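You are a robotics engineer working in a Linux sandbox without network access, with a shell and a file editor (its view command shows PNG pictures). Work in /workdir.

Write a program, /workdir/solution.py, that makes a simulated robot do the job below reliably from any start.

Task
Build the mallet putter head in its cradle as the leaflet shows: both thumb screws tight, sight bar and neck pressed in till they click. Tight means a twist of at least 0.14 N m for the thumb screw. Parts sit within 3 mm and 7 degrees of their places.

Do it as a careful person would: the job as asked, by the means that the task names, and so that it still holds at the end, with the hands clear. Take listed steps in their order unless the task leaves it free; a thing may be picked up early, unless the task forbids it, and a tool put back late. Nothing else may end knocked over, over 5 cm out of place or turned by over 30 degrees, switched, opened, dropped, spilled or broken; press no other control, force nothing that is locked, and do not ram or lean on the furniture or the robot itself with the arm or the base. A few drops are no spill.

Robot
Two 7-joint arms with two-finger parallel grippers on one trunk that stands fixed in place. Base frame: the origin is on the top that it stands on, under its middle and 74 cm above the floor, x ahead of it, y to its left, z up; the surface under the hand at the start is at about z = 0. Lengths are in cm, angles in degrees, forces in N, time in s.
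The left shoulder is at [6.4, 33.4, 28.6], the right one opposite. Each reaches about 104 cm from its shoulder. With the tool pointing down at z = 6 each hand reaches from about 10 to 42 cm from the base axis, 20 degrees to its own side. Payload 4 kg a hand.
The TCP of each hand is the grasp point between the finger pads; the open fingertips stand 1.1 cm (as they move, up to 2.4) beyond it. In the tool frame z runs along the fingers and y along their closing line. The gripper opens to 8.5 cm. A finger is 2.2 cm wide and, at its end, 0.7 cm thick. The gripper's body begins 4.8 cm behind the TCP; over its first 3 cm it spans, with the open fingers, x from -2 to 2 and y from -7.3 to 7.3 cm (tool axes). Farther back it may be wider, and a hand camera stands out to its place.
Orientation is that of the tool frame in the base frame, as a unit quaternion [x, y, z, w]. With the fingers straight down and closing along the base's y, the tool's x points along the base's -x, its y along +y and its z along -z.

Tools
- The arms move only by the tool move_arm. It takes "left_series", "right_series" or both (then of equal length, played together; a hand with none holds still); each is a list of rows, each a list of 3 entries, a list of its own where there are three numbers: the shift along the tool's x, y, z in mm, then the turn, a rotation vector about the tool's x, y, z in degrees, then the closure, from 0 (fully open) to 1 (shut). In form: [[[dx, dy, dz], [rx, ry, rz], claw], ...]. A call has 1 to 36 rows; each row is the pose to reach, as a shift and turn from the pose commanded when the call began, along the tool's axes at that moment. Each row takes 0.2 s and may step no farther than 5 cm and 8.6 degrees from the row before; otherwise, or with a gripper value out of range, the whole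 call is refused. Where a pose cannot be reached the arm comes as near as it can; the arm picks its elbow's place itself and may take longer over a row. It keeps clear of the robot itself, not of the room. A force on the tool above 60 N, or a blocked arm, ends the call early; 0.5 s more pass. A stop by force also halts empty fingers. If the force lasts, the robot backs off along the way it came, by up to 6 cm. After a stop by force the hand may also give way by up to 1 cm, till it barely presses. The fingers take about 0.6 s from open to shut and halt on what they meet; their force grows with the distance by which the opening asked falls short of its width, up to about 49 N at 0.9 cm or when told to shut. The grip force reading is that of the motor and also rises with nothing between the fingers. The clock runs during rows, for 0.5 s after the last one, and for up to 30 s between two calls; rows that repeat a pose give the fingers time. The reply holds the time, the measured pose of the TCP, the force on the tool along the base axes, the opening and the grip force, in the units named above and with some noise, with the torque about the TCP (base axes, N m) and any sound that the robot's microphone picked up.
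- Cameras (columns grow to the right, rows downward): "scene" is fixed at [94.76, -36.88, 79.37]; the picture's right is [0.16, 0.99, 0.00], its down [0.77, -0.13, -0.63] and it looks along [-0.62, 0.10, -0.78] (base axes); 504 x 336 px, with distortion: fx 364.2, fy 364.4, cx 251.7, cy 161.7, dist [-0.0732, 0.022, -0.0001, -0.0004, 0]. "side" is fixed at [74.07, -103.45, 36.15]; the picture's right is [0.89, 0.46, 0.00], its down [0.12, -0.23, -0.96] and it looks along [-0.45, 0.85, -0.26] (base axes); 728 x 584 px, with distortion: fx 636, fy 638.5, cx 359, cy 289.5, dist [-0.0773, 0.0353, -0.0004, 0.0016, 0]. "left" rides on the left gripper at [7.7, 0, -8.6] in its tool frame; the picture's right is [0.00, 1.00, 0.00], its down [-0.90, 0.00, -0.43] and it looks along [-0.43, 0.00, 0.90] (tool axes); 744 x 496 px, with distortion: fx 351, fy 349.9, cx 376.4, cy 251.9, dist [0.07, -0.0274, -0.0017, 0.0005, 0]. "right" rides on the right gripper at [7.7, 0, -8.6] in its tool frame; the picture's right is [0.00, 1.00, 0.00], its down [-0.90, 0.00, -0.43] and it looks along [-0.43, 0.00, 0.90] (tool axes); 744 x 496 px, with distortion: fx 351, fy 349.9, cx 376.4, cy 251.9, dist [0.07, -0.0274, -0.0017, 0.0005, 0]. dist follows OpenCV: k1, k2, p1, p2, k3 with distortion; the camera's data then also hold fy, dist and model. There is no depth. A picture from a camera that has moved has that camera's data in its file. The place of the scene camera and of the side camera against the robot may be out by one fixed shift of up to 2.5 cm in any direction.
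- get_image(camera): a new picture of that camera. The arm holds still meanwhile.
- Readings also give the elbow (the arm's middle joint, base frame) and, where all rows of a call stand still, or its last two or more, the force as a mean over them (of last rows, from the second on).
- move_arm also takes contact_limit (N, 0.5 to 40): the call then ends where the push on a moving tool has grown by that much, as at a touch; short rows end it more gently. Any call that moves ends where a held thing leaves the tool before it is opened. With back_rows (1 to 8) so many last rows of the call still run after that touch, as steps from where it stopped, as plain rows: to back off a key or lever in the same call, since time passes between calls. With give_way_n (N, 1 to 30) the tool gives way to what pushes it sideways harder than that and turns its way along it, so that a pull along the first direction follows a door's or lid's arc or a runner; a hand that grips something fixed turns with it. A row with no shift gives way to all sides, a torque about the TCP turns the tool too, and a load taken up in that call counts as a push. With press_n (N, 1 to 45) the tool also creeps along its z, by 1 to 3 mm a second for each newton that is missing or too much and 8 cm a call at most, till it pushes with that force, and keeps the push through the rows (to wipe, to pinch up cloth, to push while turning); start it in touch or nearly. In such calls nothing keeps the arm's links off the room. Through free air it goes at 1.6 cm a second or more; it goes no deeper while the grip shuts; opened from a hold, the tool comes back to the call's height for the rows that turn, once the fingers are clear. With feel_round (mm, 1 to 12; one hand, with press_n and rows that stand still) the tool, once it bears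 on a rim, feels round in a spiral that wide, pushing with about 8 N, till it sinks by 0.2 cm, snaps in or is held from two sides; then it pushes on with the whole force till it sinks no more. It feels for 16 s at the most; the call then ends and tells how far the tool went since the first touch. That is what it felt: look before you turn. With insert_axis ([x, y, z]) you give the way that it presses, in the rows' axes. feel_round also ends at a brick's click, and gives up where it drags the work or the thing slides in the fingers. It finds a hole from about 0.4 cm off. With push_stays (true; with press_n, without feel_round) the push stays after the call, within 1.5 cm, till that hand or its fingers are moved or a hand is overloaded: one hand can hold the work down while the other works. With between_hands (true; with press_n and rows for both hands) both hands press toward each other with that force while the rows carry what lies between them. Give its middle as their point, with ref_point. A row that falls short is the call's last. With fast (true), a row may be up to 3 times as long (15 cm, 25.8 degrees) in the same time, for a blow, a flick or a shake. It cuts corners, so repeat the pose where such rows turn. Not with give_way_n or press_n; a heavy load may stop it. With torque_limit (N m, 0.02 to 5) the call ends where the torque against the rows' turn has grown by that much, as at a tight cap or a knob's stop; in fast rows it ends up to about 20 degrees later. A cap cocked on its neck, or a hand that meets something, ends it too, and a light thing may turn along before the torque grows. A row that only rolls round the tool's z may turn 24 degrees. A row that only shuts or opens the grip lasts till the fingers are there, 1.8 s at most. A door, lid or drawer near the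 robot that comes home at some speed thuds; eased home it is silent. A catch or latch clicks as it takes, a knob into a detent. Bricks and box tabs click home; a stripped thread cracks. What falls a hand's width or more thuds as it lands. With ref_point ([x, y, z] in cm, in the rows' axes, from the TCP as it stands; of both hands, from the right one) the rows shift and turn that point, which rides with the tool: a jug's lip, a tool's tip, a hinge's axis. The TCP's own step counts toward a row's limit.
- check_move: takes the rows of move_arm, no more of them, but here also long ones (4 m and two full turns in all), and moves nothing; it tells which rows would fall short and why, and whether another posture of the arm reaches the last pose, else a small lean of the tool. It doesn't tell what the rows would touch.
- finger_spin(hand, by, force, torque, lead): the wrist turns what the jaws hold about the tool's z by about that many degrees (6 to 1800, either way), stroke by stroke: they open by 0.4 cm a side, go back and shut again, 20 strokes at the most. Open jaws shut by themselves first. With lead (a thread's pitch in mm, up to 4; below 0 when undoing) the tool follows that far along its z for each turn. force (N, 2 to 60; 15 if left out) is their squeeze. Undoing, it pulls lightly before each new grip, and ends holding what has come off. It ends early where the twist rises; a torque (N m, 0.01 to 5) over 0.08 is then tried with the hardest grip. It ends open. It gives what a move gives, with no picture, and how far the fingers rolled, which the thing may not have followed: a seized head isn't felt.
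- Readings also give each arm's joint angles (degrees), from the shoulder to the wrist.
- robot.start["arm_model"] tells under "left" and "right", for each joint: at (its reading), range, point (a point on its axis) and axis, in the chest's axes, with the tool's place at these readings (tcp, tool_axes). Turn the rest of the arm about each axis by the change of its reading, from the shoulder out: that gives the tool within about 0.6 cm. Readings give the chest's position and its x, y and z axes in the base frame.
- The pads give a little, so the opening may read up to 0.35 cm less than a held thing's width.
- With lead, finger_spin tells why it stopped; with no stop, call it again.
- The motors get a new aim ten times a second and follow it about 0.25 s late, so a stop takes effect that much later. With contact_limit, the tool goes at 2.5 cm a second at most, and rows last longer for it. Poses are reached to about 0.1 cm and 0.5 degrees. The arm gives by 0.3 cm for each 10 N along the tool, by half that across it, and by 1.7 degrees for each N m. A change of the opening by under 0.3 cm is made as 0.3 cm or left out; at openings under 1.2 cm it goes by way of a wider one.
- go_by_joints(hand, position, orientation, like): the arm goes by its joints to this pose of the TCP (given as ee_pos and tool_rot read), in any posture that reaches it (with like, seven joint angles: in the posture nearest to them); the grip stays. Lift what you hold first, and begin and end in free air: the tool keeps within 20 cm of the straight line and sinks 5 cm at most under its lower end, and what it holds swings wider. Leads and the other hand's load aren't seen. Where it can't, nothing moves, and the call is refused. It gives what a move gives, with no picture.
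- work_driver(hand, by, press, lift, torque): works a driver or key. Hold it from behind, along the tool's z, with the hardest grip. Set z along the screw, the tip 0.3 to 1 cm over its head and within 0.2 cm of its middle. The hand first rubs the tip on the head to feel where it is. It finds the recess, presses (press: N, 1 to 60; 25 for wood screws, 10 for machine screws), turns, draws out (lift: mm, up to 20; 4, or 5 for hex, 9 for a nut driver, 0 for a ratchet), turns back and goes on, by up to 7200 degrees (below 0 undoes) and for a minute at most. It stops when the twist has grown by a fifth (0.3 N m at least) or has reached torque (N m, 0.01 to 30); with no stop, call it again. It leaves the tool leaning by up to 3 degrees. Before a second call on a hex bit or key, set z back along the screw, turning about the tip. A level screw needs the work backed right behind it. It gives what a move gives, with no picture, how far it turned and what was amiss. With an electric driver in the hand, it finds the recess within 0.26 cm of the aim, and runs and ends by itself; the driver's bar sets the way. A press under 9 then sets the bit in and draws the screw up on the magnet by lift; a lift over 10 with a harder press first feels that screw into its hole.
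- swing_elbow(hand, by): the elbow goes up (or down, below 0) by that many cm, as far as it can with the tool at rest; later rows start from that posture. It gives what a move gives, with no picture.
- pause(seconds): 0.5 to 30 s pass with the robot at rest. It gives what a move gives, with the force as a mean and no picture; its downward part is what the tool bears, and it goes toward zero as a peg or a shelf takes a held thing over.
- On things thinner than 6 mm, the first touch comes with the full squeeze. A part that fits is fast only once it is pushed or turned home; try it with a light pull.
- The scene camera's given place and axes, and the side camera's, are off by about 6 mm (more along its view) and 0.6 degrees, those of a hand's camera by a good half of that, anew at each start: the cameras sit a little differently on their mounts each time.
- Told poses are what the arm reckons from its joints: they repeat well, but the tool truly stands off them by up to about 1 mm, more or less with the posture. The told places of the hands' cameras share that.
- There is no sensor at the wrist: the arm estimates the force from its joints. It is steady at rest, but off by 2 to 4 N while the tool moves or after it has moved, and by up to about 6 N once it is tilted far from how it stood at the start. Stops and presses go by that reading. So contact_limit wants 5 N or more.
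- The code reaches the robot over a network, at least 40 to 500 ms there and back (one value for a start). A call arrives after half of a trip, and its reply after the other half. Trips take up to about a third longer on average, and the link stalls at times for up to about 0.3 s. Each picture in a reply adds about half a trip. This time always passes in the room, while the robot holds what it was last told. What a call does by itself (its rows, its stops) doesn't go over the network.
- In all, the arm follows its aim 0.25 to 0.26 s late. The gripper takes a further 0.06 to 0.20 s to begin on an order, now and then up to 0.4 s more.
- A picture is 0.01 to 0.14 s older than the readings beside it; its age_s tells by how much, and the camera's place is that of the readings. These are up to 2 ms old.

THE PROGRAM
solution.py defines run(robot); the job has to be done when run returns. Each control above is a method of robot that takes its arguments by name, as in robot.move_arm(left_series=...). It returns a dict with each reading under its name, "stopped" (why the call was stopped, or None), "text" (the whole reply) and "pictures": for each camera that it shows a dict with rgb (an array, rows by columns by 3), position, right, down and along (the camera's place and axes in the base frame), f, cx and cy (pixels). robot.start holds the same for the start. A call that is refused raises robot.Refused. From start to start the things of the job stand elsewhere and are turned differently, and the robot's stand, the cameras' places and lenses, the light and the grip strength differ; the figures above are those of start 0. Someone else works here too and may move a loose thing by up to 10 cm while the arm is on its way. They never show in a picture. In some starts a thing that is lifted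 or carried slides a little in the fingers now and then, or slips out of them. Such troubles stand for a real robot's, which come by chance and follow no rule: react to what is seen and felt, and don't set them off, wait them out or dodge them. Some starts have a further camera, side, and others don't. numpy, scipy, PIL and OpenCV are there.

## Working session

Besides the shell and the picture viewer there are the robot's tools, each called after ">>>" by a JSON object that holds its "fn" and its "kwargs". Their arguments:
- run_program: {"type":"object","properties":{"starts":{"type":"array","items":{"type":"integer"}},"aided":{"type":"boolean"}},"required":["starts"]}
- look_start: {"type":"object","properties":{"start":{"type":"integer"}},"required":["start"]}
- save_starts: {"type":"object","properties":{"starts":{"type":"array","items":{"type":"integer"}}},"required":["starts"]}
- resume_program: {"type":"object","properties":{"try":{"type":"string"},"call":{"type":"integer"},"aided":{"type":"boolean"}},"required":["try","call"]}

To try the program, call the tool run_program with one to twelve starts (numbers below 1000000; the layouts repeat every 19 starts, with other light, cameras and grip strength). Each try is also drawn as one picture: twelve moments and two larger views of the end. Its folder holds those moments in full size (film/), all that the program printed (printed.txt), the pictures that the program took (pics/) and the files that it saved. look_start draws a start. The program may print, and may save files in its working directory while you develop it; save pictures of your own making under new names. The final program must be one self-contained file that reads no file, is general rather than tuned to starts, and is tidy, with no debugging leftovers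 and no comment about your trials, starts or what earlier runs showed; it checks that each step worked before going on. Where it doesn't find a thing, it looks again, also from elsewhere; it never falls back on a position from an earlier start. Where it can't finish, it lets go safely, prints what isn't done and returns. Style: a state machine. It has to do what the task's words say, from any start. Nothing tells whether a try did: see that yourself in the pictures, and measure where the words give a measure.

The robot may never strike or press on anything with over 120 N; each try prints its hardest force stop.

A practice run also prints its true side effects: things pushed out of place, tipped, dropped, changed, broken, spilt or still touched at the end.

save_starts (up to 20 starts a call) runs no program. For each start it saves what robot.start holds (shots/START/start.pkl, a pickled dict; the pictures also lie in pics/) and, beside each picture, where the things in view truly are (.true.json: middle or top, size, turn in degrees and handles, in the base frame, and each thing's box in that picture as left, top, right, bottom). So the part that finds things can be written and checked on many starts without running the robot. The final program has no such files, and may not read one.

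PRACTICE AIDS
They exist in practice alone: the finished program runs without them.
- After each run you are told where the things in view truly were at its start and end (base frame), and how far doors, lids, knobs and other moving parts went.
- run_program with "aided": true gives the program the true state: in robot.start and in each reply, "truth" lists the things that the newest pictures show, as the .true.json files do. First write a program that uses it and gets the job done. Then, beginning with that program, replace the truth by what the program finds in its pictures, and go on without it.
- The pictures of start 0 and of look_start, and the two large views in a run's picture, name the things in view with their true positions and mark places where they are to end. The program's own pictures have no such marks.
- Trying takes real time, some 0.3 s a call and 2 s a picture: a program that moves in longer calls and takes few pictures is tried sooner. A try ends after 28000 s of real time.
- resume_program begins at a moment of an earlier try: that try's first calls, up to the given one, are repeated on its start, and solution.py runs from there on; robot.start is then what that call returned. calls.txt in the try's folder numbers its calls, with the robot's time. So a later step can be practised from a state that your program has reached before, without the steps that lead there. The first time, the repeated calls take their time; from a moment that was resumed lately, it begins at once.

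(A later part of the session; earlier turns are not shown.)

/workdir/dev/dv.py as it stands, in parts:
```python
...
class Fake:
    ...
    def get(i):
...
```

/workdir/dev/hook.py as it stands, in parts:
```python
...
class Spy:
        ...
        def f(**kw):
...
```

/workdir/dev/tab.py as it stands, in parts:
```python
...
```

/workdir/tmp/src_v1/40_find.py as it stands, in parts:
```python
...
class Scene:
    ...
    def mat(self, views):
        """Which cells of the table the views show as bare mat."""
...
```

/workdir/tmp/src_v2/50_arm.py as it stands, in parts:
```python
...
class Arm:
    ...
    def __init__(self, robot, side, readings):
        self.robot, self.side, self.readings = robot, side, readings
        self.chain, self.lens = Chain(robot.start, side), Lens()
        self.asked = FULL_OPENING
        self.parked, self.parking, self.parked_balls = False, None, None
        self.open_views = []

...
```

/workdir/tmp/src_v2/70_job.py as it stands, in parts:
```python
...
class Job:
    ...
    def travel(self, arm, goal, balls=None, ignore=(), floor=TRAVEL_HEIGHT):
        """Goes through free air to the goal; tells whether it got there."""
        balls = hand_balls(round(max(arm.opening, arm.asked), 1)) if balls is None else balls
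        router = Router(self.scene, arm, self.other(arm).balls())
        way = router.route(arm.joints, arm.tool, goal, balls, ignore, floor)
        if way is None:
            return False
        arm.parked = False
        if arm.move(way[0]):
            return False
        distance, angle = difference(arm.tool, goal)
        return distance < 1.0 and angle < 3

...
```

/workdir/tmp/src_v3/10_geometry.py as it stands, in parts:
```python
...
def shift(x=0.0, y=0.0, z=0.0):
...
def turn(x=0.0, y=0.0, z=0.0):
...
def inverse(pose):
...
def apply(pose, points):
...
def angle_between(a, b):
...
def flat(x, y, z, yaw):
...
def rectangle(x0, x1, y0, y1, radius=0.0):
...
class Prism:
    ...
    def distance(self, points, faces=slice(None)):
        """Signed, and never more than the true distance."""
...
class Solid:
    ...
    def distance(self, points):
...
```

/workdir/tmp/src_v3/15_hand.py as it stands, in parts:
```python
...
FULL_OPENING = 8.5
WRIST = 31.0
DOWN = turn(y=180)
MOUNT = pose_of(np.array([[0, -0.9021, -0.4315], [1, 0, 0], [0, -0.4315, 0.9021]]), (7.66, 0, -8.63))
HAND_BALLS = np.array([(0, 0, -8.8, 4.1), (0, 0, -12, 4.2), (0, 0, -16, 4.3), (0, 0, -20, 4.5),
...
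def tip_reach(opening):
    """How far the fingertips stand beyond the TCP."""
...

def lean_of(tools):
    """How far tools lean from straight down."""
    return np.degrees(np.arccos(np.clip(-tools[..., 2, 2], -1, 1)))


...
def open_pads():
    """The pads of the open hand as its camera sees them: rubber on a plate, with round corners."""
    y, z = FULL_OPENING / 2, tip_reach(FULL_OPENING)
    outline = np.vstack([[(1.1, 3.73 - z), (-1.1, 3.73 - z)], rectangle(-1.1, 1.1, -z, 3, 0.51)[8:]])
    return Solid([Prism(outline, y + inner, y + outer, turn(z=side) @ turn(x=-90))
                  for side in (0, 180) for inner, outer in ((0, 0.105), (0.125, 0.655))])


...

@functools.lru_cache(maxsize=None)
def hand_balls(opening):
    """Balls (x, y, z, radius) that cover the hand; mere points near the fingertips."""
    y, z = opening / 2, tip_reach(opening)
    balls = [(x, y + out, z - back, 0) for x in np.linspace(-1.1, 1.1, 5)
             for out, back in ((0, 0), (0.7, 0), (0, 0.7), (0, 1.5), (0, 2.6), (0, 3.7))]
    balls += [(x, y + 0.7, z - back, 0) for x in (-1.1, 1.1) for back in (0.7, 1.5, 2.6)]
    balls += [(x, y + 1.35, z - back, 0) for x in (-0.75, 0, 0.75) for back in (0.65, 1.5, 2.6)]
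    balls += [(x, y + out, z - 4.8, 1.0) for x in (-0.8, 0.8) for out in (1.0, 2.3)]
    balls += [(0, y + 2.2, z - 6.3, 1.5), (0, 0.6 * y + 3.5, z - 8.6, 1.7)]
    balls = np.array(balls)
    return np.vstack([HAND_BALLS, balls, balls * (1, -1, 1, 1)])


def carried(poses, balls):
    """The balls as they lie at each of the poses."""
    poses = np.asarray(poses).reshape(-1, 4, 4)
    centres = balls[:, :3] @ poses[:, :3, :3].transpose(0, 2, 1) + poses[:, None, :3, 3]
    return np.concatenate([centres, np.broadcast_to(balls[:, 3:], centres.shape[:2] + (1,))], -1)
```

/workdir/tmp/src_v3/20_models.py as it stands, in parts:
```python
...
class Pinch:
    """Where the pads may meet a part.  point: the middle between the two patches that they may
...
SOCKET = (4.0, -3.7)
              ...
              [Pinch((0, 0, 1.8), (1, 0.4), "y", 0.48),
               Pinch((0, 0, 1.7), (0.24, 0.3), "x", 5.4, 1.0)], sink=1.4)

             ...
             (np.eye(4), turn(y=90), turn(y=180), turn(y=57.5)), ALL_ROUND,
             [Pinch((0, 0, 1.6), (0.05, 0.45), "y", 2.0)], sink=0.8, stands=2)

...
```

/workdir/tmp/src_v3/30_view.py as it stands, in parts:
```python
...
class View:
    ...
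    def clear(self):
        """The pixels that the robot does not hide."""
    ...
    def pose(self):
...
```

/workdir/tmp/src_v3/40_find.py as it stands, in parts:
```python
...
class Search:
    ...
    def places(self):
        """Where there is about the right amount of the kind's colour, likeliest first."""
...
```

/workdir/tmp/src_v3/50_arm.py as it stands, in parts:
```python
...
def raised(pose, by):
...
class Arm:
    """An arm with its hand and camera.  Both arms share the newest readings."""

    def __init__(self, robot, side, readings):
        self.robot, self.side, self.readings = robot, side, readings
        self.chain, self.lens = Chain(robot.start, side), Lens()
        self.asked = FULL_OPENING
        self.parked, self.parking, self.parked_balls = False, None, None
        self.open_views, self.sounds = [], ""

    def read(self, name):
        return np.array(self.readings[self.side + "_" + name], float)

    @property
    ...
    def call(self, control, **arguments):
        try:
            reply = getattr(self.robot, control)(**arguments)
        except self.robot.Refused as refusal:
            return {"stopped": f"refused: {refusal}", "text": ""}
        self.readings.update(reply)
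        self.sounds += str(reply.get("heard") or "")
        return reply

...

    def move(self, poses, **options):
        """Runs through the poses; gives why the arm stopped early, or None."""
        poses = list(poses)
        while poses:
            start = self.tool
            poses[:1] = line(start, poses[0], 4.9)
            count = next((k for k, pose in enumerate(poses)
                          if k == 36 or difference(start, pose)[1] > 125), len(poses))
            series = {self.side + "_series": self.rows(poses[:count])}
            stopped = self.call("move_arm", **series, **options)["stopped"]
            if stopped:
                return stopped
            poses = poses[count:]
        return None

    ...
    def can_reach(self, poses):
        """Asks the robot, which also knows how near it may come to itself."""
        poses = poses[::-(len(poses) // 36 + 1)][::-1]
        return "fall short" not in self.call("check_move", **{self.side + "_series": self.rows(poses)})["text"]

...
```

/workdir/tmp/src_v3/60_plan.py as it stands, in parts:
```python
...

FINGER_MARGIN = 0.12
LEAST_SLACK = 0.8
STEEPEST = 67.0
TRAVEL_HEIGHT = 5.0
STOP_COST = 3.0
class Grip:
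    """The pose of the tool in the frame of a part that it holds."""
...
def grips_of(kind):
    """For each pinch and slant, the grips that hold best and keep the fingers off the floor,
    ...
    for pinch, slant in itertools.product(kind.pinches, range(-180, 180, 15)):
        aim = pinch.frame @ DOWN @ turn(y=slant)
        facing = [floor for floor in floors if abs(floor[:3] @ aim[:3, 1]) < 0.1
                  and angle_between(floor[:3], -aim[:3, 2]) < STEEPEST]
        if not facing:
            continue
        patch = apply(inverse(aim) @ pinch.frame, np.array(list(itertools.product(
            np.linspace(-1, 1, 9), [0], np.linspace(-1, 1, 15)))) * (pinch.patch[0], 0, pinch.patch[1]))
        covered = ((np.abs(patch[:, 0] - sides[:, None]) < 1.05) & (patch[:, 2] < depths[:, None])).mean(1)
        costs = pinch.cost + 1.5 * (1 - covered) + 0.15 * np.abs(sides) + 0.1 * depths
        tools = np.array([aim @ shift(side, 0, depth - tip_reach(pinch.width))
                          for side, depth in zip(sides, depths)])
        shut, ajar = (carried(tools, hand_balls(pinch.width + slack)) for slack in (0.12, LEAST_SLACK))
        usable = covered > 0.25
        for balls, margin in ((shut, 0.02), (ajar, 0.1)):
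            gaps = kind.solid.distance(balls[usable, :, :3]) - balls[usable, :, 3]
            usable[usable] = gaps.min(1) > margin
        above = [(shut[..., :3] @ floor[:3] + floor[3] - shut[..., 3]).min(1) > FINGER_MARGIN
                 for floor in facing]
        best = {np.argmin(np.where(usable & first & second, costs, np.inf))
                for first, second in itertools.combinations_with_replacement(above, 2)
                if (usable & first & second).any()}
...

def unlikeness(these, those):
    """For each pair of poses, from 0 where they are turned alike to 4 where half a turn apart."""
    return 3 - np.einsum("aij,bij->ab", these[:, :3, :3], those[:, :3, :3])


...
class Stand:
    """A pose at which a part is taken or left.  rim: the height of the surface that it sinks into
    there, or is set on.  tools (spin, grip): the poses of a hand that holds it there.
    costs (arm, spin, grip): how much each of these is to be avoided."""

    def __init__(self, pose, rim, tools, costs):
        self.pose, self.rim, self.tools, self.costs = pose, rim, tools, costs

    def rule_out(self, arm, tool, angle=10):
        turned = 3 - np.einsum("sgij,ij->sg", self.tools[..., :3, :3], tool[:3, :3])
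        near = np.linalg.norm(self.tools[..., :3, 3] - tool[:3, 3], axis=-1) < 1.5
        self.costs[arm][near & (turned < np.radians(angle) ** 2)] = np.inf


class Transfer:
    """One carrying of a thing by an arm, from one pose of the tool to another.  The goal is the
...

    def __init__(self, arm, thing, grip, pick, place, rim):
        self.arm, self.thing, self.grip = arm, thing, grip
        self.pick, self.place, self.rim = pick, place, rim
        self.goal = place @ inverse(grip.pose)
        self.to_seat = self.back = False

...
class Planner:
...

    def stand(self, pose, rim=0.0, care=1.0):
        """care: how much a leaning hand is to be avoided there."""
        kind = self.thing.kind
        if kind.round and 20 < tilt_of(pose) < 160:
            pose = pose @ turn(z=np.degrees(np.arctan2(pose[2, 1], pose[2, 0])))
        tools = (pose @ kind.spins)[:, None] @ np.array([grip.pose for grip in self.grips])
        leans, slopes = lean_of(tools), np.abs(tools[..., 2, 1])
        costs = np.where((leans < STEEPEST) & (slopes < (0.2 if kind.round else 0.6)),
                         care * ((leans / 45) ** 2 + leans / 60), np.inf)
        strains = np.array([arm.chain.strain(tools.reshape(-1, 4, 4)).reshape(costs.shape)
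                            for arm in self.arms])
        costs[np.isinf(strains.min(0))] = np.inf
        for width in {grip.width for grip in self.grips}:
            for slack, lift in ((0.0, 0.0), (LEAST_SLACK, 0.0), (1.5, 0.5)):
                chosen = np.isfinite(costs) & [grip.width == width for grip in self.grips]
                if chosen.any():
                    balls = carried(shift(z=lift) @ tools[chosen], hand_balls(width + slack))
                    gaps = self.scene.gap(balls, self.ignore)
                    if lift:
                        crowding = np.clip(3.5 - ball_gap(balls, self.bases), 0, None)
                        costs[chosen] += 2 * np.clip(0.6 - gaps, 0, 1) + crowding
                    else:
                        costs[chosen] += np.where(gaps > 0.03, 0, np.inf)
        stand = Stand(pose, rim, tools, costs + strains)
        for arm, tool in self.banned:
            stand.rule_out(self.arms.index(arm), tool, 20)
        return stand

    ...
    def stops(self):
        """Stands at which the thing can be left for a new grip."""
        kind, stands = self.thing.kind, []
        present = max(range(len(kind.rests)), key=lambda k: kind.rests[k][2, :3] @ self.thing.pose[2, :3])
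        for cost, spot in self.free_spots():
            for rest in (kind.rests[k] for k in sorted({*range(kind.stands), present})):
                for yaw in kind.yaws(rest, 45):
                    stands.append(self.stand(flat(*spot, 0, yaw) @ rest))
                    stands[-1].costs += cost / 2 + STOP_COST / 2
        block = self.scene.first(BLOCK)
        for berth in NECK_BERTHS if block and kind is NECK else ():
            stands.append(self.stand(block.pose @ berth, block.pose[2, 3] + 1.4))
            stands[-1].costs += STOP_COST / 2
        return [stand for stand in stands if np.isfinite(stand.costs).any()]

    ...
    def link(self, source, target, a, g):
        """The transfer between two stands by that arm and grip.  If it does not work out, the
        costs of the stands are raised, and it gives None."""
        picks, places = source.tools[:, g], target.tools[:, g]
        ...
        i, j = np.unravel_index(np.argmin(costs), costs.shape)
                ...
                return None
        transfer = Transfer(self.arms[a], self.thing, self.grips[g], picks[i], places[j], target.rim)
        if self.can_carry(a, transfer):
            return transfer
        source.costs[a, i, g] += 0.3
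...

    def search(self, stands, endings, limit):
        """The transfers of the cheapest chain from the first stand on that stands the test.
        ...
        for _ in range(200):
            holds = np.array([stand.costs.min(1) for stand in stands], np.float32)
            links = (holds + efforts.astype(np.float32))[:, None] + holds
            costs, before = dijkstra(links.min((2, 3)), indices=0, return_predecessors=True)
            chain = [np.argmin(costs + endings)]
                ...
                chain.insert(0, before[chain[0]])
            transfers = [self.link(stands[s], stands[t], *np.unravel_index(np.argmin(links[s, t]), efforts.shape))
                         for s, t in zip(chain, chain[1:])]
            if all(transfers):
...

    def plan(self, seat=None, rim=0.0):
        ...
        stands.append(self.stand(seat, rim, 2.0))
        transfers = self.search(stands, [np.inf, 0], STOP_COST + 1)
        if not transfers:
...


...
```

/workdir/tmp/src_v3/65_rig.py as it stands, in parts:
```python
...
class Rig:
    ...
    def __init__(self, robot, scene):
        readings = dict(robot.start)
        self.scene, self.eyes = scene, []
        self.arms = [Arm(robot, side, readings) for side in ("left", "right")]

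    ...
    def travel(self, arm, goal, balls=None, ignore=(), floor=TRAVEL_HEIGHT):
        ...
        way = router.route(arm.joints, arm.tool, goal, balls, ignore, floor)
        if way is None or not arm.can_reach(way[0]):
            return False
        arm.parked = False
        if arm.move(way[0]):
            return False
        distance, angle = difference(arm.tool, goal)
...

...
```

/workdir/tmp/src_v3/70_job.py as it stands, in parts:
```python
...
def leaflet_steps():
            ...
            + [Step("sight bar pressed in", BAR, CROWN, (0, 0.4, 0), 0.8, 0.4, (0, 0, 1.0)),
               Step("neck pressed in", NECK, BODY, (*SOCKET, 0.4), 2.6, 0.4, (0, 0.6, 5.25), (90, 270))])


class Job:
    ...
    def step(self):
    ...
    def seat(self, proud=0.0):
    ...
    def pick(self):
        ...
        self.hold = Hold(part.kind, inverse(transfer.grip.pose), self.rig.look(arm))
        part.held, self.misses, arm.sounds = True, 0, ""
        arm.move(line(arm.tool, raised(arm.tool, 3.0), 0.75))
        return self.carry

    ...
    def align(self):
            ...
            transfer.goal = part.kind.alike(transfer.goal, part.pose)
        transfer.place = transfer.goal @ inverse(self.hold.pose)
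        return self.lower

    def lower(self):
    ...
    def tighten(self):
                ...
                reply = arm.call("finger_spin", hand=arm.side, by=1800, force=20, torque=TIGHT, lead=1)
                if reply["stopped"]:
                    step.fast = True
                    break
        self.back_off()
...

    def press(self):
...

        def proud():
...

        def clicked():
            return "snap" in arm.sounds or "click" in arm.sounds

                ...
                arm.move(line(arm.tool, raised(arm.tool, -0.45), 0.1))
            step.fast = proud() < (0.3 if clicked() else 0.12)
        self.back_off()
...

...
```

```bash
cd /workdir && python3 - <<'E'
import re
def sub(f,a,b):
    s=open(f).read(); assert s.count(a)==1,(f,a,s.count(a)); open(f,'w').write(s.replace(a,b))
# 1 neck
sub('src/70_job.py','(*SOCKET, 0.4), 2.6, 0.4, (0, 0.6, 5.25)','(*SOCKET, 0.8), 2.6, 0.2, (0, 0.6, 5.25)')
sub('src/70_job.py','step.fast = proud() < (0.3 if clicked() else 0.12)','step.fast = proud() < (0.3 if clicked() else 0.3 * step.proud)')
sub('src/70_job.py','''        part.held, self.misses, arm.sounds = True, 0, ""
''','''        part.held, self.misses = True, 0
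        self.rig.sounds.clear()
''')
sub('src/70_job.py','return "snap" in arm.sounds or "click" in arm.sounds','return any("snap" in sound or "click" in sound for sound in self.rig.sounds)')
sub('src/50_arm.py','''Both arms share the newest readings."""

    def __init__(self, robot, side, readings):
        self.robot, self.side, self.readings = robot, side, readings
''','''Both arms share the newest readings and the sounds heard."""

    def __init__(self, robot, side, readings, sounds):
        self.robot, self.side, self.readings, self.sounds = robot, side, readings, sounds
''')
sub('src/50_arm.py','self.open_views, self.sounds = [], ""','self.open_views = []')
sub('src/50_arm.py','''        self.sounds += str(reply.get("heard") or "")
''','''        if reply.get("heard"):
            self.sounds.append(str(reply["heard"]))
''')
sub('src/65_rig.py','''        self.scene, self.eyes = scene, []
        self.arms = [Arm(robot, side, readings) for side in ("left", "right")]''','''        self.scene, self.eyes, self.sounds = scene, [], []
        self.arms = [Arm(robot, side, readings, self.sounds) for side in ("left", "right")]''')
# 2 check per chunk
sub('src/50_arm.py','''    def move(self, poses, **options):
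        """Runs through the poses; gives why the arm stopped early, or None."""''','''    def move(self, poses, checked=False, **options):
        """Runs through the poses; gives why the arm stopped early, or None."""''')
sub('src/50_arm.py','''            series = {self.side + "_series": self.rows(poses[:count])}
''','''            if checked and not self.can_reach(poses[:count]):
                return "out of reach"
            series = {self.side + "_series": self.rows(poses[:count])}
''')
sub('src/50_arm.py','''        poses = poses[::-(len(poses) // 36 + 1)][::-1]
''','')
sub('src/65_rig.py','''        if way is None or not arm.can_reach(way[0]):
            return False
        arm.parked = False
        if arm.move(way[0]):
            return False''','''        if way is None:
            return False
        arm.parked = False
        if arm.move(way[0], checked=True):
            return False''')
# 3 grips
sub('src/60_plan.py','''        covered = ((np.abs(patch[:, 0] - sides[:, None]) < 1.05) & (patch[:, 2] < depths[:, None])).mean(1)
        costs = pinch.cost + 1.5 * (1 - covered) + 0.15 * np.abs(sides) + 0.1 * depths
''','''        inside = within_pad(patch[:, 0] - sides[:, None], depths[:, None] - patch[:, 2])
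        costs = pinch.cost + 3 * (1 - np.clip(inside / 0.4, 0, 1).mean(1)) + 0.15 * np.abs(sides) + 0.1 * depths
''')
sub('src/60_plan.py','usable = covered > 0.25','usable = inside.max(1) > 0.25')
sub('src/15_hand.py','''def lean_of(tools):''','''def within_pad(across, back):
    """How far a point lies inside the outline of a pad, given how far back it is from its tip."""
    x, z = np.abs(across) - 1.1 + PAD_CORNER, PAD_CORNER - back
    return PAD_CORNER - np.hypot(np.maximum(x, 0), np.maximum(z, 0)) - np.minimum(np.maximum(x, z), 0)


def lean_of(tools):''')
sub('src/15_hand.py','WRIST = 31.0\n','WRIST = 31.0\nPAD_CORNER = 0.51\n')
sub('src/15_hand.py','rectangle(-1.1, 1.1, -z, 3, 0.51)','rectangle(-1.1, 1.1, -z, 3, PAD_CORNER)')
sub('src/20_models.py','[Pinch((0, 0, 1.6), (0.05, 0.45), "y", 2.0)], sink=0.8, stands=2)','''[Pinch((0, 0, 1.6), (0.05, 0.45), "y", 2.0), Pinch((0, 0, 0.55), (0.05, 0.5), "y", 0.6, 0.3)],
             sink=0.8, stands=2)''')
# 4 tighten
sub('src/70_job.py','''                if reply["stopped"]:
                    step.fast = True
                    break''','''                if reply["stopped"]:
                    step.fast = "torque asked" in reply["stopped"]
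                    break''')
E
cat > dev/g1.py <<'E'
import sys; sys.path.insert(0,'/workdir/dev')
from dv import *
for kind in [globals()[n] for n in sys.argv[1:]]:
    print(kind.name)
    rows={}
    for g in grips_of(kind)[::2]:
        b=carried(g.pose,hand_balls(g.width+.12))[0]
        fl=[r[2] for r in kind.rests]+[np.array([0,0,1,-kind.sink])]
        ok=''.join(str(i) if (b[:,:3]@f[:3]+f[3]-b[:,3]).min()>FINGER_MARGIN and angle_between(f[:3],-g.pose[:3,2])<STEEPEST and abs(f[:3]@g.pose[:3,1])<.1 else '' for i,f in enumerate(fl))
        if g.pose[0,2]<-1e-6 : continue
        rows.setdefault(g.width,[]).append('%d:%s c%.1f'%(round(lean_of(g.pose)),ok,g.cost))
    for w,r in rows.items(): print(' w',w,' | '.join(r))
E
export OMP_NUM_THREADS=1 OPENBLAS_NUM_THREADS=1; python3 dev/g1.py BRASS SCREW BAR INSERT CROWN BODY NECK | cut -c1-900
```

```text
brass weight
 w 1.22 135:1 c2.2 | 120:1 c1.0 | 105:1 c1.0 | 90:1 c1.1 | 75:1 c1.5 | 45:0 c1.6 | 45:01 c2.2 | 45:03 c2.3 | 30:0 c1.3 | 30:03 c2.2 | 30:01 c1.6 | 15:03 c1.8 | 15:0 c1.0 | 0:03 c1.3 | 0:0 c0.7
 w 1.8 180:2 c0.1 | 165:2 c0.1 | 150:2 c0.1 | 135:2 c0.1 | 135:12 c1.6 | 135:1 c0.6 | 120:2 c0.1 | 120:1 c0.4 | 120:12 c1.2 | 105:1 c0.1 | 90:1 c0.0 | 75:1 c0.1 | 60:1 c0.4 | 45:1 c0.6 | 45:01 c2.4 | 45:0 c0.6 | 30:1 c0.4 | 30:01 c2.1 | 30:0 c0.5 | 15:0 c0.4 | 0:0 c0.1
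 w 2.15 90:1 c1.8 | 90:1 c1.7 | 90:1 c1.4 | 90:1 c1.1 | 90:1 c1.4 | 90:1 c1.7 | 90:1 c1.8 | 90:1 c1.7
thumb screw
 w 2.0 180:2 c1.2 | 165:2 c1.6 | 150:2 c1.9 | 135:1 c0.4 | 135:2 c2.0 | 120:1 c0.2 | 120:2 c1.9 | 105:1 c0.1 | 105:13 c0.1 | 90:13 c0.0 | 75:13 c0.1 | 60:3 c0.1 | 60:13 c0.2 | 45:013 c0.5 | 45:13 c0.4 | 45:034 c0.8 | 45:03 c0.1 | 45:0134 c2.5 | 30:034 c1.2 | 30:013 c0.3 | 30:03 c0.2 | 30:13 c0.3 | 30:04 c0.7 | 30:0 c0.1 | 30:0134 c2.1 | 15:03 c0.2 | 15:034 c1.1 | 15:04 c0.6 | 15:0 c0.1 | 0:034 c0.3 | 0:03 c0.2 | 0:04 c0.3 | 0:0 c0.1
 w 0.6 180:2 c1.3 | 165:2 c1.5 | 150:2 c1.8 | 135:12 c2.9 | 135:2 c1.9 | 120:12 c2.9 | 120:2 c2.0 | 105:1 c1.6 | 90:1 c1.5 | 75:1 c1.8
sight bar
 w 2.9 180:2 c1.7 | 165:2 c2.3 | 150:2 c2.7 | 135:2 c2.8 | 120:2 c2.8 | 45:03 c3.0 | 45:0 c2.5 | 30:0 c2.3 | 30:03 c3.0 | 15:03 c2.8 | 15:0 c1.8 | 0:03 c2.3 | 0:0 c1.2 | 15:03 c2.8 | 15:0 c1.8 | 30:03 c3.0 | 30:0 c2.3 | 45:0 c2.5 | 45:03 c3.0 | 60:03 c3.0 | 60:0 c2.4 | 135:2 c2.8 | 150:2 c2.7 | 165:2 c2.3
 w 5.1 180:2 c1.6 | 165:2 c2.3 | 150:2 c2.7 | 135:12 c2.8 | 135:1 c0.5 | 120:12 c2.8 | 120:1 c0.5 | 105:1 c0.4 | 90:1 c0.2 | 75:1 c0.4 | 60:1 c0.5 | 45:1 c0.5 | 45:013 c3.0 | 45:01 c2.4 | 30:1 c0.6 | 30:01 c2.3 | 30:03 c3.0 | 15:03 c2.7 | 15:0 c1.8 | 0:0 c1.0 | 0:03 c2.1
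face insert
 w 0.48 45:02 c2.8 | 45:0 c0.3 | 30:02 c2.7 | 30:0 c0.5 | 15:0 c0.6 | 15:02 c2.4 | 0:02 c1.7 | 0:0 c0.7
 w 5.4 45:02 c3.8 | 45:0 c1.1 | 30:0 c1.1 | 30:02 c3.7 | 15:02 c3.4 | 15:0 c1.1 | 0:02 c2.5 | 0:0 c1.1 | 15:02 c3.4 | 15:0 c1.1 | 30:02 c3.7 | 30:0 c1.1 | 45:02 c3.8 | 45:0 c1.1 | 60:02 c3.9 | 60:0 c1.1 | 75:1 c3.7 | 90:1 c3.1 | 105:1 c3.7
crown plate
 w 4.09 45:01 c2.7 | 30:01 c2.7 | 15:01 c2.2 | 0:01 c1.5 | 15:01 c2.2 | 30:01 c2.7 | 45:01 c2.7 | 60:01 c2.7 | 45:01 c2.7 | 30:01 c2.7 | 15:01 c2.2 | 0:01 c1.5 | 15:01 c2.2 | 30:01 c2.7 | 45:01 c2.7 | 60:01 c2.7
 w 2.07 45:01 c3.7 | 30:01 c3.7 | 15:01 c3.2 | 0:01 c2.5
mallet body
 w 4.4 45:01 c2.7 | 45:0 c1.8 | 30:0 c1.6 | 30:01 c2.5 | 15:0 c1.3 | 15:01 c2.2 | 0:01 c1.7 | 0:0 c0.9 | 15:0 c1.3 | 15:01 c2.2 | 30:01 c2.5 | 30:0 c1.6 | 45:01 c2.7 | 45:0 c1.8 | 60:01 c2.6 | 60:0 c1.7 | 45:01 c2.7 | 45:0 c1.8 | 30:0 c1.6 | 30:01 c2.5 | 15:0 c1.3 | 15:01 c2.2 | 0:01 c1.7 | 0:0 c0.9 | 15:0 c1.3 | 15:01 c2.2 | 30:01 c2.5 | 30:0 c1.6 | 45:01 c2.7 | 45:0 c1.8 | 60:01 c2.6 | 60:0 c1.7
putter neck
 w 2.68 120:2 c0.3 | 105:2 c0.2 | 90:2 c0.1 | 75:2 c0.1 | 60:23 c2.4 | 60:2 c0.2 | 45:23 c0.3 | 45:3 c0.2 | 30:23 c0.3 | 30:3 c0.1 | 15:23 c0.2 | 15:3 c0.1 | 0:3 c0.1
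 w 1.28 135:1 c3.3 | 120:1 c2.9 | 105:1 c2.5 | 90:1 c1.9 | 75:1 c2.5 | 60:1 c3.2 | 0:3 c2.5 | 15:3 c1.1 | 30:3 c1.2 | 45:3 c1.2 | 60:3 c1.2 | 120:2 c2.2 | 105:2 c1.9 | 90:2 c1.5 | 75:2 c1.4 | 60:2 c1.7 | 45:2 c2.0 | 45:23 c3.3 | 30:2 c2.8
 w 1.24 120:2 c2.4 | 105:2 c2.1 | 90:2 c2.2 | 75:2 c2.1 | 60:23 c2.1 | 45:3 c2.1 | 45:23 c2.2 | 30:3 c2.1 | 30:23 c2.2 | 15:23 c2.2 | 15:3 c2.1 | 0:3 c2.1
```

```bash
cd /workdir && python3 - <<'E'
def sub(f,a,b):
    s=open(f).read(); assert s.count(a)==1,(f,a,s.count(a)); open(f,'w').write(s.replace(a,b))
s=open('src/15_hand.py').read()
i=s.index('def within_pad'); j=s.index('def lean_of')
s=s[:i]+s[j:]
s=s.replace('PAD_CORNER = 0.51\n','').replace('PAD_CORNER','0.51')
open('src/15_hand.py','w').write(s)
s=open('src/60_plan.py').read()
i=s.index('@functools.lru_cache(maxsize=None)\ndef grips_of'); j=s.index('def unlikeness')
s=s[:i]+'''@functools.lru_cache(maxsize=None)
def grips_of(kind):
    """For each pinch and slant, the grips that hold best and keep the fingers off the floor as the
    part is taken in any one way of lying and is set down in any other, or into its seat."""
    rests = [rest[2] for rest in kind.rests]
    floors = rests + [np.array([0, 0, 1, -kind.sink])]
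    floors += [rest + (0, 0, 0, DROP - 0.01) for rest in rests[:kind.stands] if len(rests) > 1]
    sides, depths = np.array(list(itertools.product(np.linspace(-0.9, 0.9, 19),
                                                    np.linspace(-0.2, 1.3, 31)))).T

    def inside(points):
        """How far points lie within the outline of the pads, for each place of these."""
        return np.minimum(1.1 - np.abs(points[:, 0] - sides[:, None]), depths[:, None] - points[:, 2])

    grips = []
    for pinch, slant in itertools.product(kind.pinches, range(-180, 180, 15)):
        aim = pinch.frame @ DOWN @ turn(y=slant)
        facing = [k for k, floor in enumerate(floors) if abs(floor[:3] @ aim[:3, 1]) < 0.1
                  and angle_between(floor[:3], -aim[:3, 2]) < STEEPEST]
        if not facing:
            continue
        patch = np.array(list(itertools.product(np.linspace(-1, 1, 9), [0], np.linspace(-1, 1, 15))))
        cover = inside(apply(inverse(aim) @ pinch.frame, patch * (pinch.patch[0], 0, pinch.patch[1])))
        costs = pinch.cost + 3 * (1 - np.clip(cover / 0.4, 0, 1).mean(1)) + 0.15 * np.abs(sides) + 0.1 * depths
        edges = apply(inverse(aim), kind.solid.edges()[0][:, 0])
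        beside = edges[np.abs(np.abs(edges[:, 1]) - pinch.width / 2 - 0.4) < 0.32]
        usable = (cover.max(1) > 0.2) & (inside(beside).max(1, initial=-1) < -0.04)
        tools = np.array([aim @ shift(side, 0, depth - tip_reach(pinch.width))
                          for side, depth in zip(sides, depths)])
        shut, ajar = (carried(tools, hand_balls(pinch.width + slack)) for slack in (0.12, LEAST_SLACK))
        for balls, margin in ((shut, 0.02), (ajar, 0.1)):
            gaps = kind.solid.distance(balls[usable, :, :3]) - balls[usable, :, 3]
            usable[usable] = gaps.min(1) > margin
        above = {k: usable & ((shut[..., :3] @ floors[k][:3] + floors[k][3] - shut[..., 3]).min(1) > FINGER_MARGIN)
                 for k in facing}
        best = {np.argmin(np.where(above[a] & above[b], costs, np.inf))
                for a, b in itertools.product(facing, facing) if a <= len(rests) and (above[a] & above[b]).any()}
        grips += [Grip(tools[k] @ turn(z=flip), pinch.width, costs[k]) for k in best for flip in (0, 180)]
    return grips


def drop_for(tools, width):
    """How far hands at these poses have to rise for their fingers to keep off the mat."""
    balls = carried(tools, hand_balls(width))
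    return np.maximum(FINGER_MARGIN - (balls[..., 2] - balls[..., 3]).min(1), 0)


'''+s[j:]
open('src/60_plan.py','w').write(s)
f='src/60_plan.py'
sub(f,'FINGER_MARGIN = 0.12\n','FINGER_MARGIN = 0.12\nDROP = 0.3\n')
sub(f,'''    costs (arm, spin, grip): how much each of these is to be avoided."""

    def __init__(self, pose, rim, tools, costs):
        self.pose, self.rim, self.tools, self.costs = pose, rim, tools, costs
''','''    costs (arm, spin, grip): how much each of these is to be avoided.  landing: the same for a hand
    that brings the part, which may let go of it just over the mat."""

    def __init__(self, pose, rim, tools, costs):
        self.pose, self.rim, self.tools, self.costs = pose, rim, tools, costs
        self.landing = self
''')
sub(f,'''    def __init__(self, arm, thing, grip, pick, place, rim):
        self.arm, self.thing, self.grip = arm, thing, grip
        self.pick, self.place, self.rim = pick, place, rim
        self.goal = place @ inverse(grip.pose)
''','''    def __init__(self, arm, thing, grip, pick, place, goal, rim):
        self.arm, self.thing, self.grip = arm, thing, grip
        self.pick, self.place, self.goal, self.rim = pick, place, goal, rim
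''')
sub(f,'''    def stand(self, pose, rim=0.0, care=1.0):
        """care: how much a leaning hand is to be avoided there."""''','''    def stand(self, pose, rim=0.0, care=1.0, drop=0.0):
        """care: how much a leaning hand is to be avoided there.  drop: how far the part may fall."""''')
sub(f,'''        for width in {grip.width for grip in self.grips}:
            for slack, lift in ((0.0, 0.0), (LEAST_SLACK, 0.0), (1.5, 0.5)):
                chosen = np.isfinite(costs) & [grip.width == width for grip in self.grips]
''','''        for width in {grip.width for grip in self.grips}:
            chosen = np.isfinite(costs) & [grip.width == width for grip in self.grips]
            if drop and chosen.any():
                falls = np.minimum(drop_for(tools[chosen], width), drop)
                tools[chosen, 2, 3] += falls
                costs[chosen] += falls
            for slack, lift in ((0.0, 0.0), (LEAST_SLACK, 0.0), (1.5, 0.5)):
                chosen &= np.isfinite(costs)
''')
sub(f,'''                    stands.append(self.stand(flat(*spot, 0, yaw) @ rest))
                    stands[-1].costs += cost / 2 + STOP_COST / 2
''','''                    stands.append(self.stand(flat(*spot, 0, yaw) @ rest))
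                    if len(kind.rests) > 1:
                        stands[-1].landing = self.stand(stands[-1].pose, drop=DROP)
                    stands[-1].costs += cost / 2 + STOP_COST / 2
''')
E
grep -n "def stops" -A22 src/60_plan.py
```

```text
181:    def stops(self):
182-        """Stands at which the thing can be left for a new grip."""
183-        kind, stands = self.thing.kind, []
184-        present = max(range(len(kind.rests)), key=lambda k: kind.rests[k][2, :3] @ self.thing.pose[2, :3])
185-        for cost, spot in self.free_spots():
186-            for rest in (kind.rests[k] for k in sorted({*range(kind.stands), present})):
187-                for yaw in kind.yaws(rest, 45):
188-                    stands.append(self.stand(flat(*spot, 0, yaw) @ rest))
189-                    if len(kind.rests) > 1:
190-                        stands[-1].landing = self.stand(stands[-1].pose, drop=DROP)
191-                    stands[-1].costs += cost / 2 + STOP_COST / 2
192-        block = self.scene.first(BLOCK)
193-        for berth in NECK_BERTHS if block and kind is NECK else ():
194-            stands.append(self.stand(block.pose @ berth, block.pose[2, 3] + 1.4))
195-            stands[-1].costs += STOP_COST / 2
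196-        return [stand for stand in stands if np.isfinite(stand.costs).any()]
197-
198-    def reach(self, a, tool, grip):
199-        """The joint angles with which the empty hand gets to a hold and lifts from it, or None."""
200-        key = a, grip, tool.round(3).tobytes()
201-        if key not in self.reached:
202-            arm, router, ajar = self.arms[a], self.routers[a], hand_balls(grip.width + LEAST_SLACK)
203-            entry = line(hover_of(tool), tool, 1.0)
```

```bash
cd /workdir && python3 - <<'E'
def sub(f,a,b):
    s=open(f).read(); assert s.count(a)==1,(f,a,s.count(a)); open(f,'w').write(s.replace(a,b))
f='src/60_plan.py'
sub(f,'''                    stands.append(self.stand(flat(*spot, 0, yaw) @ rest))
                    if len(kind.rests) > 1:
                        stands[-1].landing = self.stand(stands[-1].pose, drop=DROP)
                    stands[-1].costs += cost / 2 + STOP_COST / 2
''','''                    stands.append(self.stand(flat(*spot, 0, yaw) @ rest))
                    if len(kind.rests) > 1:
                        stands[-1].landing = self.stand(stands[-1].pose, drop=DROP)
                    stands[-1].landing.costs += STOP_COST + cost
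''')
sub(f,'''            stands[-1].costs += STOP_COST / 2
        return [stand for stand in stands if np.isfinite(stand.costs).any()]''','''            stands[-1].landing = self.stand(stands[-1].pose, stands[-1].rim)
            stands[-1].landing.costs += STOP_COST
        return [stand for stand in stands if np.isfinite(stand.costs).any()]''')
sub(f,'''                    if len(kind.rests) > 1:
                        stands[-1].landing = self.stand(stands[-1].pose, drop=DROP)
                    stands[-1].landing.costs += STOP_COST + cost
''','''                    stands[-1].landing = self.stand(stands[-1].pose, drop=DROP)
                    stands[-1].landing.costs += STOP_COST + cost
''')
sub(f,'''        transfer = Transfer(self.arms[a], self.thing, self.grips[g], picks[i], places[j], target.rim)
''','''        transfer = Transfer(self.arms[a], self.thing, self.grips[g], picks[i], places[j],
                            target.pose @ self.thing.kind.spins[j], target.rim)
''')
sub(f,'''            holds = np.array([stand.costs.min(1) for stand in stands], np.float32)
            links = (holds + efforts.astype(np.float32))[:, None] + holds
''','''            picks = np.array([stand.costs.min(1) + efforts for stand in stands], np.float32)
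            links = picks[:, None] + np.array([stand.landing.costs.min(1) for stand in stands], np.float32)
''')
sub(f,'''            transfers = [self.link(stands[s], stands[t], *np.unravel_index(np.argmin(links[s, t]), efforts.shape))
                         for s, t in zip(chain, chain[1:])]''','''            transfers = [self.link(stands[s], stands[t].landing,
                                   *np.unravel_index(np.argmin(links[s, t]), efforts.shape))
                         for s, t in zip(chain, chain[1:])]''')
sub(f,'transfers = self.search(stands, [np.inf, 0], STOP_COST + 1)','transfers = self.search(stands, [np.inf, 0], STOP_COST + 2.5)')
sub('src/70_job.py','''        transfer.place = transfer.goal @ inverse(self.hold.pose)
''','''        place = transfer.goal @ inverse(self.hold.pose)
        transfer.place = raised(place, drop_for(place, transfer.grip.width)[0])
''')
sub('src/20_models.py','Pinch((0, 0, 1.7), (0.24, 0.3), "x", 5.4, 1.0)','Pinch((0, 0, 1.7), (0.24, 0.5), "x", 5.4, 1.0)')
E
sed -i 's/fl=\[r\[2\] for r in kind.rests\]+\[np.array(\[0,0,1,-kind.sink\])\]/fl=[r[2] for r in kind.rests]+[np.array([0,0,1,-kind.sink])]+[r[2]+(0,0,0,DROP) for r in kind.rests[:kind.stands]]/; s/ok=.*join(str(i) if/ok="".join((list(map(str,range(len(kind.rests))))+["S","a","b"])[i] if/' dev/g1.py
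export OMP_NUM_THREADS=1 OPENBLAS_NUM_THREADS=1; time python3 dev/g1.py BRASS SCREW BAR INSERT NECK | cut -c1-900
```

```text
brass weight
 w 1.22 105:1b c1.7 | 90:1b c0.8 | 75:1b c1.4 | 45:0a c1.2 | 45:0Sa c1.9 | 30:0Sa c1.8 | 30:0a c1.3 | 30:01ab c2.0 | 30:0ab c2.0 | 15:0Sa c1.7 | 15:0a c1.2 | 0:0Sa c1.3 | 0:0a c0.7
 w 1.8 180:2 c0.1 | 165:2 c0.1 | 150:2 c0.1 | 135:12b c1.6 | 135:1b c0.6 | 135:2b c0.7 | 135:2 c0.1 | 120:12b c1.2 | 120:1b c0.3 | 120:2b c0.2 | 120:2 c0.1 | 105:1b c0.1 | 90:1b c0.0 | 75:1b c0.1 | 60:1b c0.3 | 45:1b c0.6 | 45:0ab c1.6 | 45:0a c0.4 | 45:01ab c2.4 | 45:1ab c1.6 | 30:1b c0.4 | 30:0a c0.4 | 30:01ab c2.1 | 30:1ab c1.1 | 30:0ab c1.5 | 15:0a c0.3 | 0:0a c0.1
 w 2.15 90:1b c1.8 | 90:1b c1.7 | 90:1b c1.4 | 90:1b c1.1 | 90:1b c1.4 | 90:1b c1.7 | 90:1b c1.8 | 90:1b c1.7
thumb screw
 w 2.0 180:2 c1.2 | 165:2 c1.6 | 150:2 c1.6 | 135:2b c2.8 | 135:1b c0.4 | 135:2 c1.7 | 120:2 c1.7 | 120:1b c0.2 | 120:12b c2.8 | 120:2b c2.0 | 105:13b c0.1 | 105:1b c0.1 | 90:13b c0.0 | 75:13b c0.1 | 60:3b c0.1 | 60:13b c0.2 | 45:013ab c0.4 | 45:13ab c0.4 | 45:03Sab c1.8 | 45:03ab c0.1 | 45:03a c0.1 | 45:03Sa c0.6 | 45:013Sab c2.5 | 30:03Sab c1.5 | 30:013ab c0.2 | 30:03Sa c1.2 | 30:03ab c0.2 | 30:0ab c0.1 | 30:0Sa c0.6 | 30:0a c0.1 | 30:013Sab c2.2 | 15:03Sa c1.1 | 15:0Sa c0.5 | 15:0a c0.1 | 15:03a c0.2 | 0:0Sa c0.3 | 0:03Sa c0.3 | 0:0a c0.1 | 0:03a c0.2
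 w 0.6 180:2 c1.3 | 165:2 c1.5 | 150:2 c1.7 | 135:2 c1.6 | 135:2b c2.7 | 120:2b c1.9 | 120:2 c1.6 | 120:12b c2.9 | 105:1b c1.7 | 90:1b c1.4 | 75:1b c2.0
sight bar
 w 2.9 180:2 c1.6 | 165:2 c2.3 | 150:2 c2.6 | 135:2 c2.7 | 120:2 c2.7 | 45:0a c2.4 | 45:0Sa c3.0 | 30:0a c2.3 | 30:0Sa c2.9 | 15:0Sa c2.7 | 15:0a c1.7 | 0:0a c1.1 | 0:0Sa c2.2 | 15:0Sa c2.7 | 15:0a c1.7 | 30:0Sa c2.9 | 30:0a c2.3 | 45:0a c2.4 | 45:0Sa c3.0 | 60:0Sa c3.0 | 60:0a c2.4 | 135:2 c2.7 | 150:2 c2.6 | 165:2 c2.3
 w 5.1 180:2 c1.5 | 165:2 c2.3 | 150:2 c2.6 | 135:12b c2.7 | 135:1b c0.5 | 120:12b c2.7 | 120:1b c0.5 | 105:1b c0.3 | 90:1b c0.2 | 75:1b c0.3 | 60:1b c0.5 | 45:1ab c1.8 | 45:01Sab c3.0 | 45:1b c0.5 | 45:01ab c2.4 | 30:1ab c1.5 | 30:1b c0.5 | 30:0Sab c2.9 | 30:01ab c2.2 | 15:0a c1.7 | 15:0Sa c2.7 | 0:0Sa c2.0 | 0:0a c1.0
face insert
 w 0.48 45:0a c0.3 | 45:0Sa c2.8 | 30:0Sa c2.6 | 30:0a c0.5 | 15:0Sa c2.3 | 15:0a c0.6 | 0:0Sa c1.6 | 0:0a c0.7
 w 5.4 45:0Sa c3.4 | 45:0a c1.1 | 30:0Sa c3.2 | 30:0a c1.1 | 15:0Sa c3.0 | 15:0a c1.1 | 0:0a c1.1 | 0:0Sa c2.5 | 15:0a c1.1 | 15:0Sa c3.0 | 30:0Sa c3.2 | 30:0a c1.1 | 45:01a c4.0 | 45:0Sa c3.4 | 45:0a c1.1 | 60:0Sa c3.6 | 60:0a c1.1 | 60:01a c3.9 | 75:1 c3.7 | 90:1 c3.1 | 105:1 c3.7 | 120:1 c3.9 | 135:1 c4.0 | 150:1 c3.9
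putter neck
 w 2.68 120:2 c0.3 | 105:2 c0.2 | 90:2 c0.1 | 75:2 c0.1 | 60:2 c0.2 | 60:2S c2.4 | 45:S c0.2 | 45:2S c0.2 | 30:S c0.1 | 30:2S c0.2 | 15:S c0.1 | 15:2S c0.2 | 0:S c0.1
 w 1.28 135:1 c3.3 | 120:1 c2.9 | 105:1 c2.5 | 90:1 c2.1 | 75:1 c2.9 | 0:S c2.5 | 15:S c1.1 | 30:S c1.2 | 45:S c1.2 | 60:S c1.2 | 120:2 c2.1 | 105:2 c1.9 | 90:2 c1.5 | 75:2 c1.3 | 60:2 c1.8 | 45:2 c2.3
 w 1.24 120:2 c2.4 | 105:2 c2.1 | 90:2 c2.1 | 75:2 c2.1 | 60:2S c2.1 | 45:2S c2.2 | 45:S c2.1 | 30:S c2.1 | 30:2S c2.2 | 15:S c2.1 | 15:2S c2.2 | 0:S c2.1
real	0m12.264s
user	0m11.520s
sys	0m0.547s
```

```bash
cd /workdir && export OMP_NUM_THREADS=1 OPENBLAS_NUM_THREADS=1; (python3 dev/p2.py 19 27 22 24 30 > tmp/o1.txt 2>&1 & python3 dev/p2.py 20 31 21 23 26 > tmp/o2.txt 2>&1; wait; cat tmp/o1.txt tmp/o2.txt | cut -c1-900)
```

```text
Traceback (most recent call last):
  File "/workdir/dev/p2.py", line 48, in <module>
    for r in sys.argv[1:]: test(r if '_' in r else f'008_start{r}')
                           ~~~~^^^^^^^^^^^^^^^^^^^^^^^^^^^^^^^^^^^^
  File "/workdir/dev/p2.py", line 25, in test
    job,f=setup(run); rig=job.rig; sc=job.scene; out=[]; t0=time.time(); n=0; dv.print=lambda *a:None
          ~~~~~^^^^^
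  File "/workdir/dev/p2.py", line 7, in setup
    log=loadlog(run); vs=replay_views(run)
                         ~~~~~~~~~~~~^^^^^
  File "/workdir/dev/dv.py", line 116, in replay_views
    R=dict(st); arms={s:Arm(Rb,s,R) for s in('left','right')}; vs=[]
                        ~~~^^^^^^^^
TypeError: Arm.__init__() missing 1 required positional argument: 'sounds'
Traceback (most recent call last):
  File "/workdir/dev/p2.py", line 48, in <module>
    for r in sys.argv[1:]: test(r if '_' in r else f'008_start{r}')
                           ~~~~^^^^^^^^^^^^^^^^^^^^^^^^^^^^^^^^^^^^
  File "/workdir/dev/p2.py", line 25, in test
    job,f=setup(run); rig=job.rig; sc=job.scene; out=[]; t0=time.time(); n=0; dv.print=lambda *a:None
          ~~~~~^^^^^
  File "/workdir/dev/p2.py", line 7, in setup
    log=loadlog(run); vs=replay_views(run)
                         ~~~~~~~~~~~~^^^^^
  File "/workdir/dev/dv.py", line 116, in replay_views
    R=dict(st); arms={s:Arm(Rb,s,R) for s in('left','right')}; vs=[]
                        ~~~^^^^^^^^
TypeError: Arm.__init__() missing 1 required positional argument: 'sounds'
```

```bash
cd /workdir && grep -n "Arm(" dev/*.py | cut -c1-160; sed -i 's/Arm(Rb,s,R)/Arm(Rb,s,R,[])/' dev/dv.py; export OMP_NUM_THREADS=1 OPENBLAS_NUM_THREADS=1; (python3 dev/p2.py 19 27 22 24 30 > tmp/o1.txt 2>&1 & python3 dev/p2.py 20 31 21 23 26 > tmp/o2.txt 2>&1; wait; cat tmp/o1.txt tmp/o2.txt | cut -c1-900)
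```

```text
dev/dv.py:116:    R=dict(st); arms={s:Arm(Rb,s,R) for s in('left','right')}; vs=[]
dev/e4.py:4:    readings = dict(robot.start); arms = [Arm(robot, s, readings) for s in ('left', 'right')]
start19 sim 281 cpu 68 *bra:L>(32,-6,t0) 0/0 c3.5 | screw:R>(31,-6,t0) 60/30 c8.6 8s | neck:L>(54,-35,t0) 45/44 c9.9
start27 sim 344 cpu 118 inser:R 0/0 c2.6 | bra:L>(13,-7,t90) 0/0 c14.1 | bra:L>(14,-6,t0) 59/30 c9.6 | red:L>(43,-18,t90) 0/0 c14.8 | red:L>(43,-17,t0) 59/30 c9.6 | red:L>(16,-6,t90) 0/0 c13.5 | red:L>(15,-6,t0) 59/30 c9.6 | screw:R>(34,6,t90) 60/30 c16.3 | screw:R>(37,7,t0) 29/59 c7.4 | screw:L 30/29 c5.6 | neck:L>(32,-40,t0) 45/44 c9.7
start22 sim 258 cpu 27 *bra:L>(35,5,t0) 0/0 c3.5 | red:L 14/14 c4.9 | screw:R 40/14 c4.7 | bar:L 15/14 c3.8 | neck:R>(36,-42,t0) 30/60 c10.1
start24 sim 172 cpu 42 inser:L 0/0 c3.1 | screw:R>(39,-42,t90) 60/30 c16.3 | screw:R 59/30 c6.9 | bar:R 15/14 c3.8 | NOLOOK | FAIL putter neck[9.387 39.998 0.639 | yaw -132.92 tilt 90.00]
start30 sim 256 cpu 47 bra:R>(37,-41,t90) 60/30 c17.5 | bra:R>(37,-58,t0) 59/30 c9.9 | screw:R 14/15 c1.6 NOTRAVEL | bar:R 15/15 c4.3 | neck:L>(59,-38,t0) 45/44 c10.9
start20 sim 278 cpu 74 *red:L>(39,-15,t0) 0/0 c3.7 | *bra:L>(11,-8,t90) 0/0 c7.2 | bra:L>(-2,-11,t0) 45/45 c10.2 | bar:R 0/0 c2.7 | neck:L>(-5,-15,t90) 0/0 c15.7 | neck:L>(29,-30,t0) 45/44 c10.5
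start31 sim 290 cpu 58 *bar:L>(39,-4,t0) 0/0 c4.4 | *bra:L>(31,3,t90) 0/0 c8.1 | inser:R 15/14 c3.8 | bra:L 14/14 c4.7 | bra:L>(33,3,t90) 0/0 c13.0 | bra:L>(32,3,t0) 59/30 c9.7 | red:L 14/14 c3.1 | neck:L>(41,-4,t90) 0/0 c14.3 | neck:R 30/60 c8.6
start21 sim 252 cpu 20 *bar:L>(32,-2,t0) 0/0 c4.4 | inser:R 15/14 c3.7 | bra:L 14/14 c3.9 | neck:R 29/60 c11.3
start23 sim 204 cpu 19 bar:R 0/0 c2.6 | neck:R 44/44 c7.8
start26 sim 263 cpu 88 *red:L>(41,-18,t0) 0/0 c3.6 | *bra:L>(39,-11,t0) 0/0 c4.2 | *bra:L>(32,-14,t0) 0/0 c4.2 | *red:R>(44,-46,t0) 0/0 c3.4 12s | *red:R>(44,-29,t0) 0/0 c3.6 12s | *screw:L>(16,-6,t0) 14/14 c4.8 9s | FAIL face insert[35.189 -50.878 0.164 | yaw -90.94 tilt 0.00] | bra:L 0/0 c2.6 | screw:L 30/29 c6.3 | FAIL sight bar[34.381 -51.017 1.653 | yaw -175.42 tilt 90.00] | neck:R 44/45 c8.8
```

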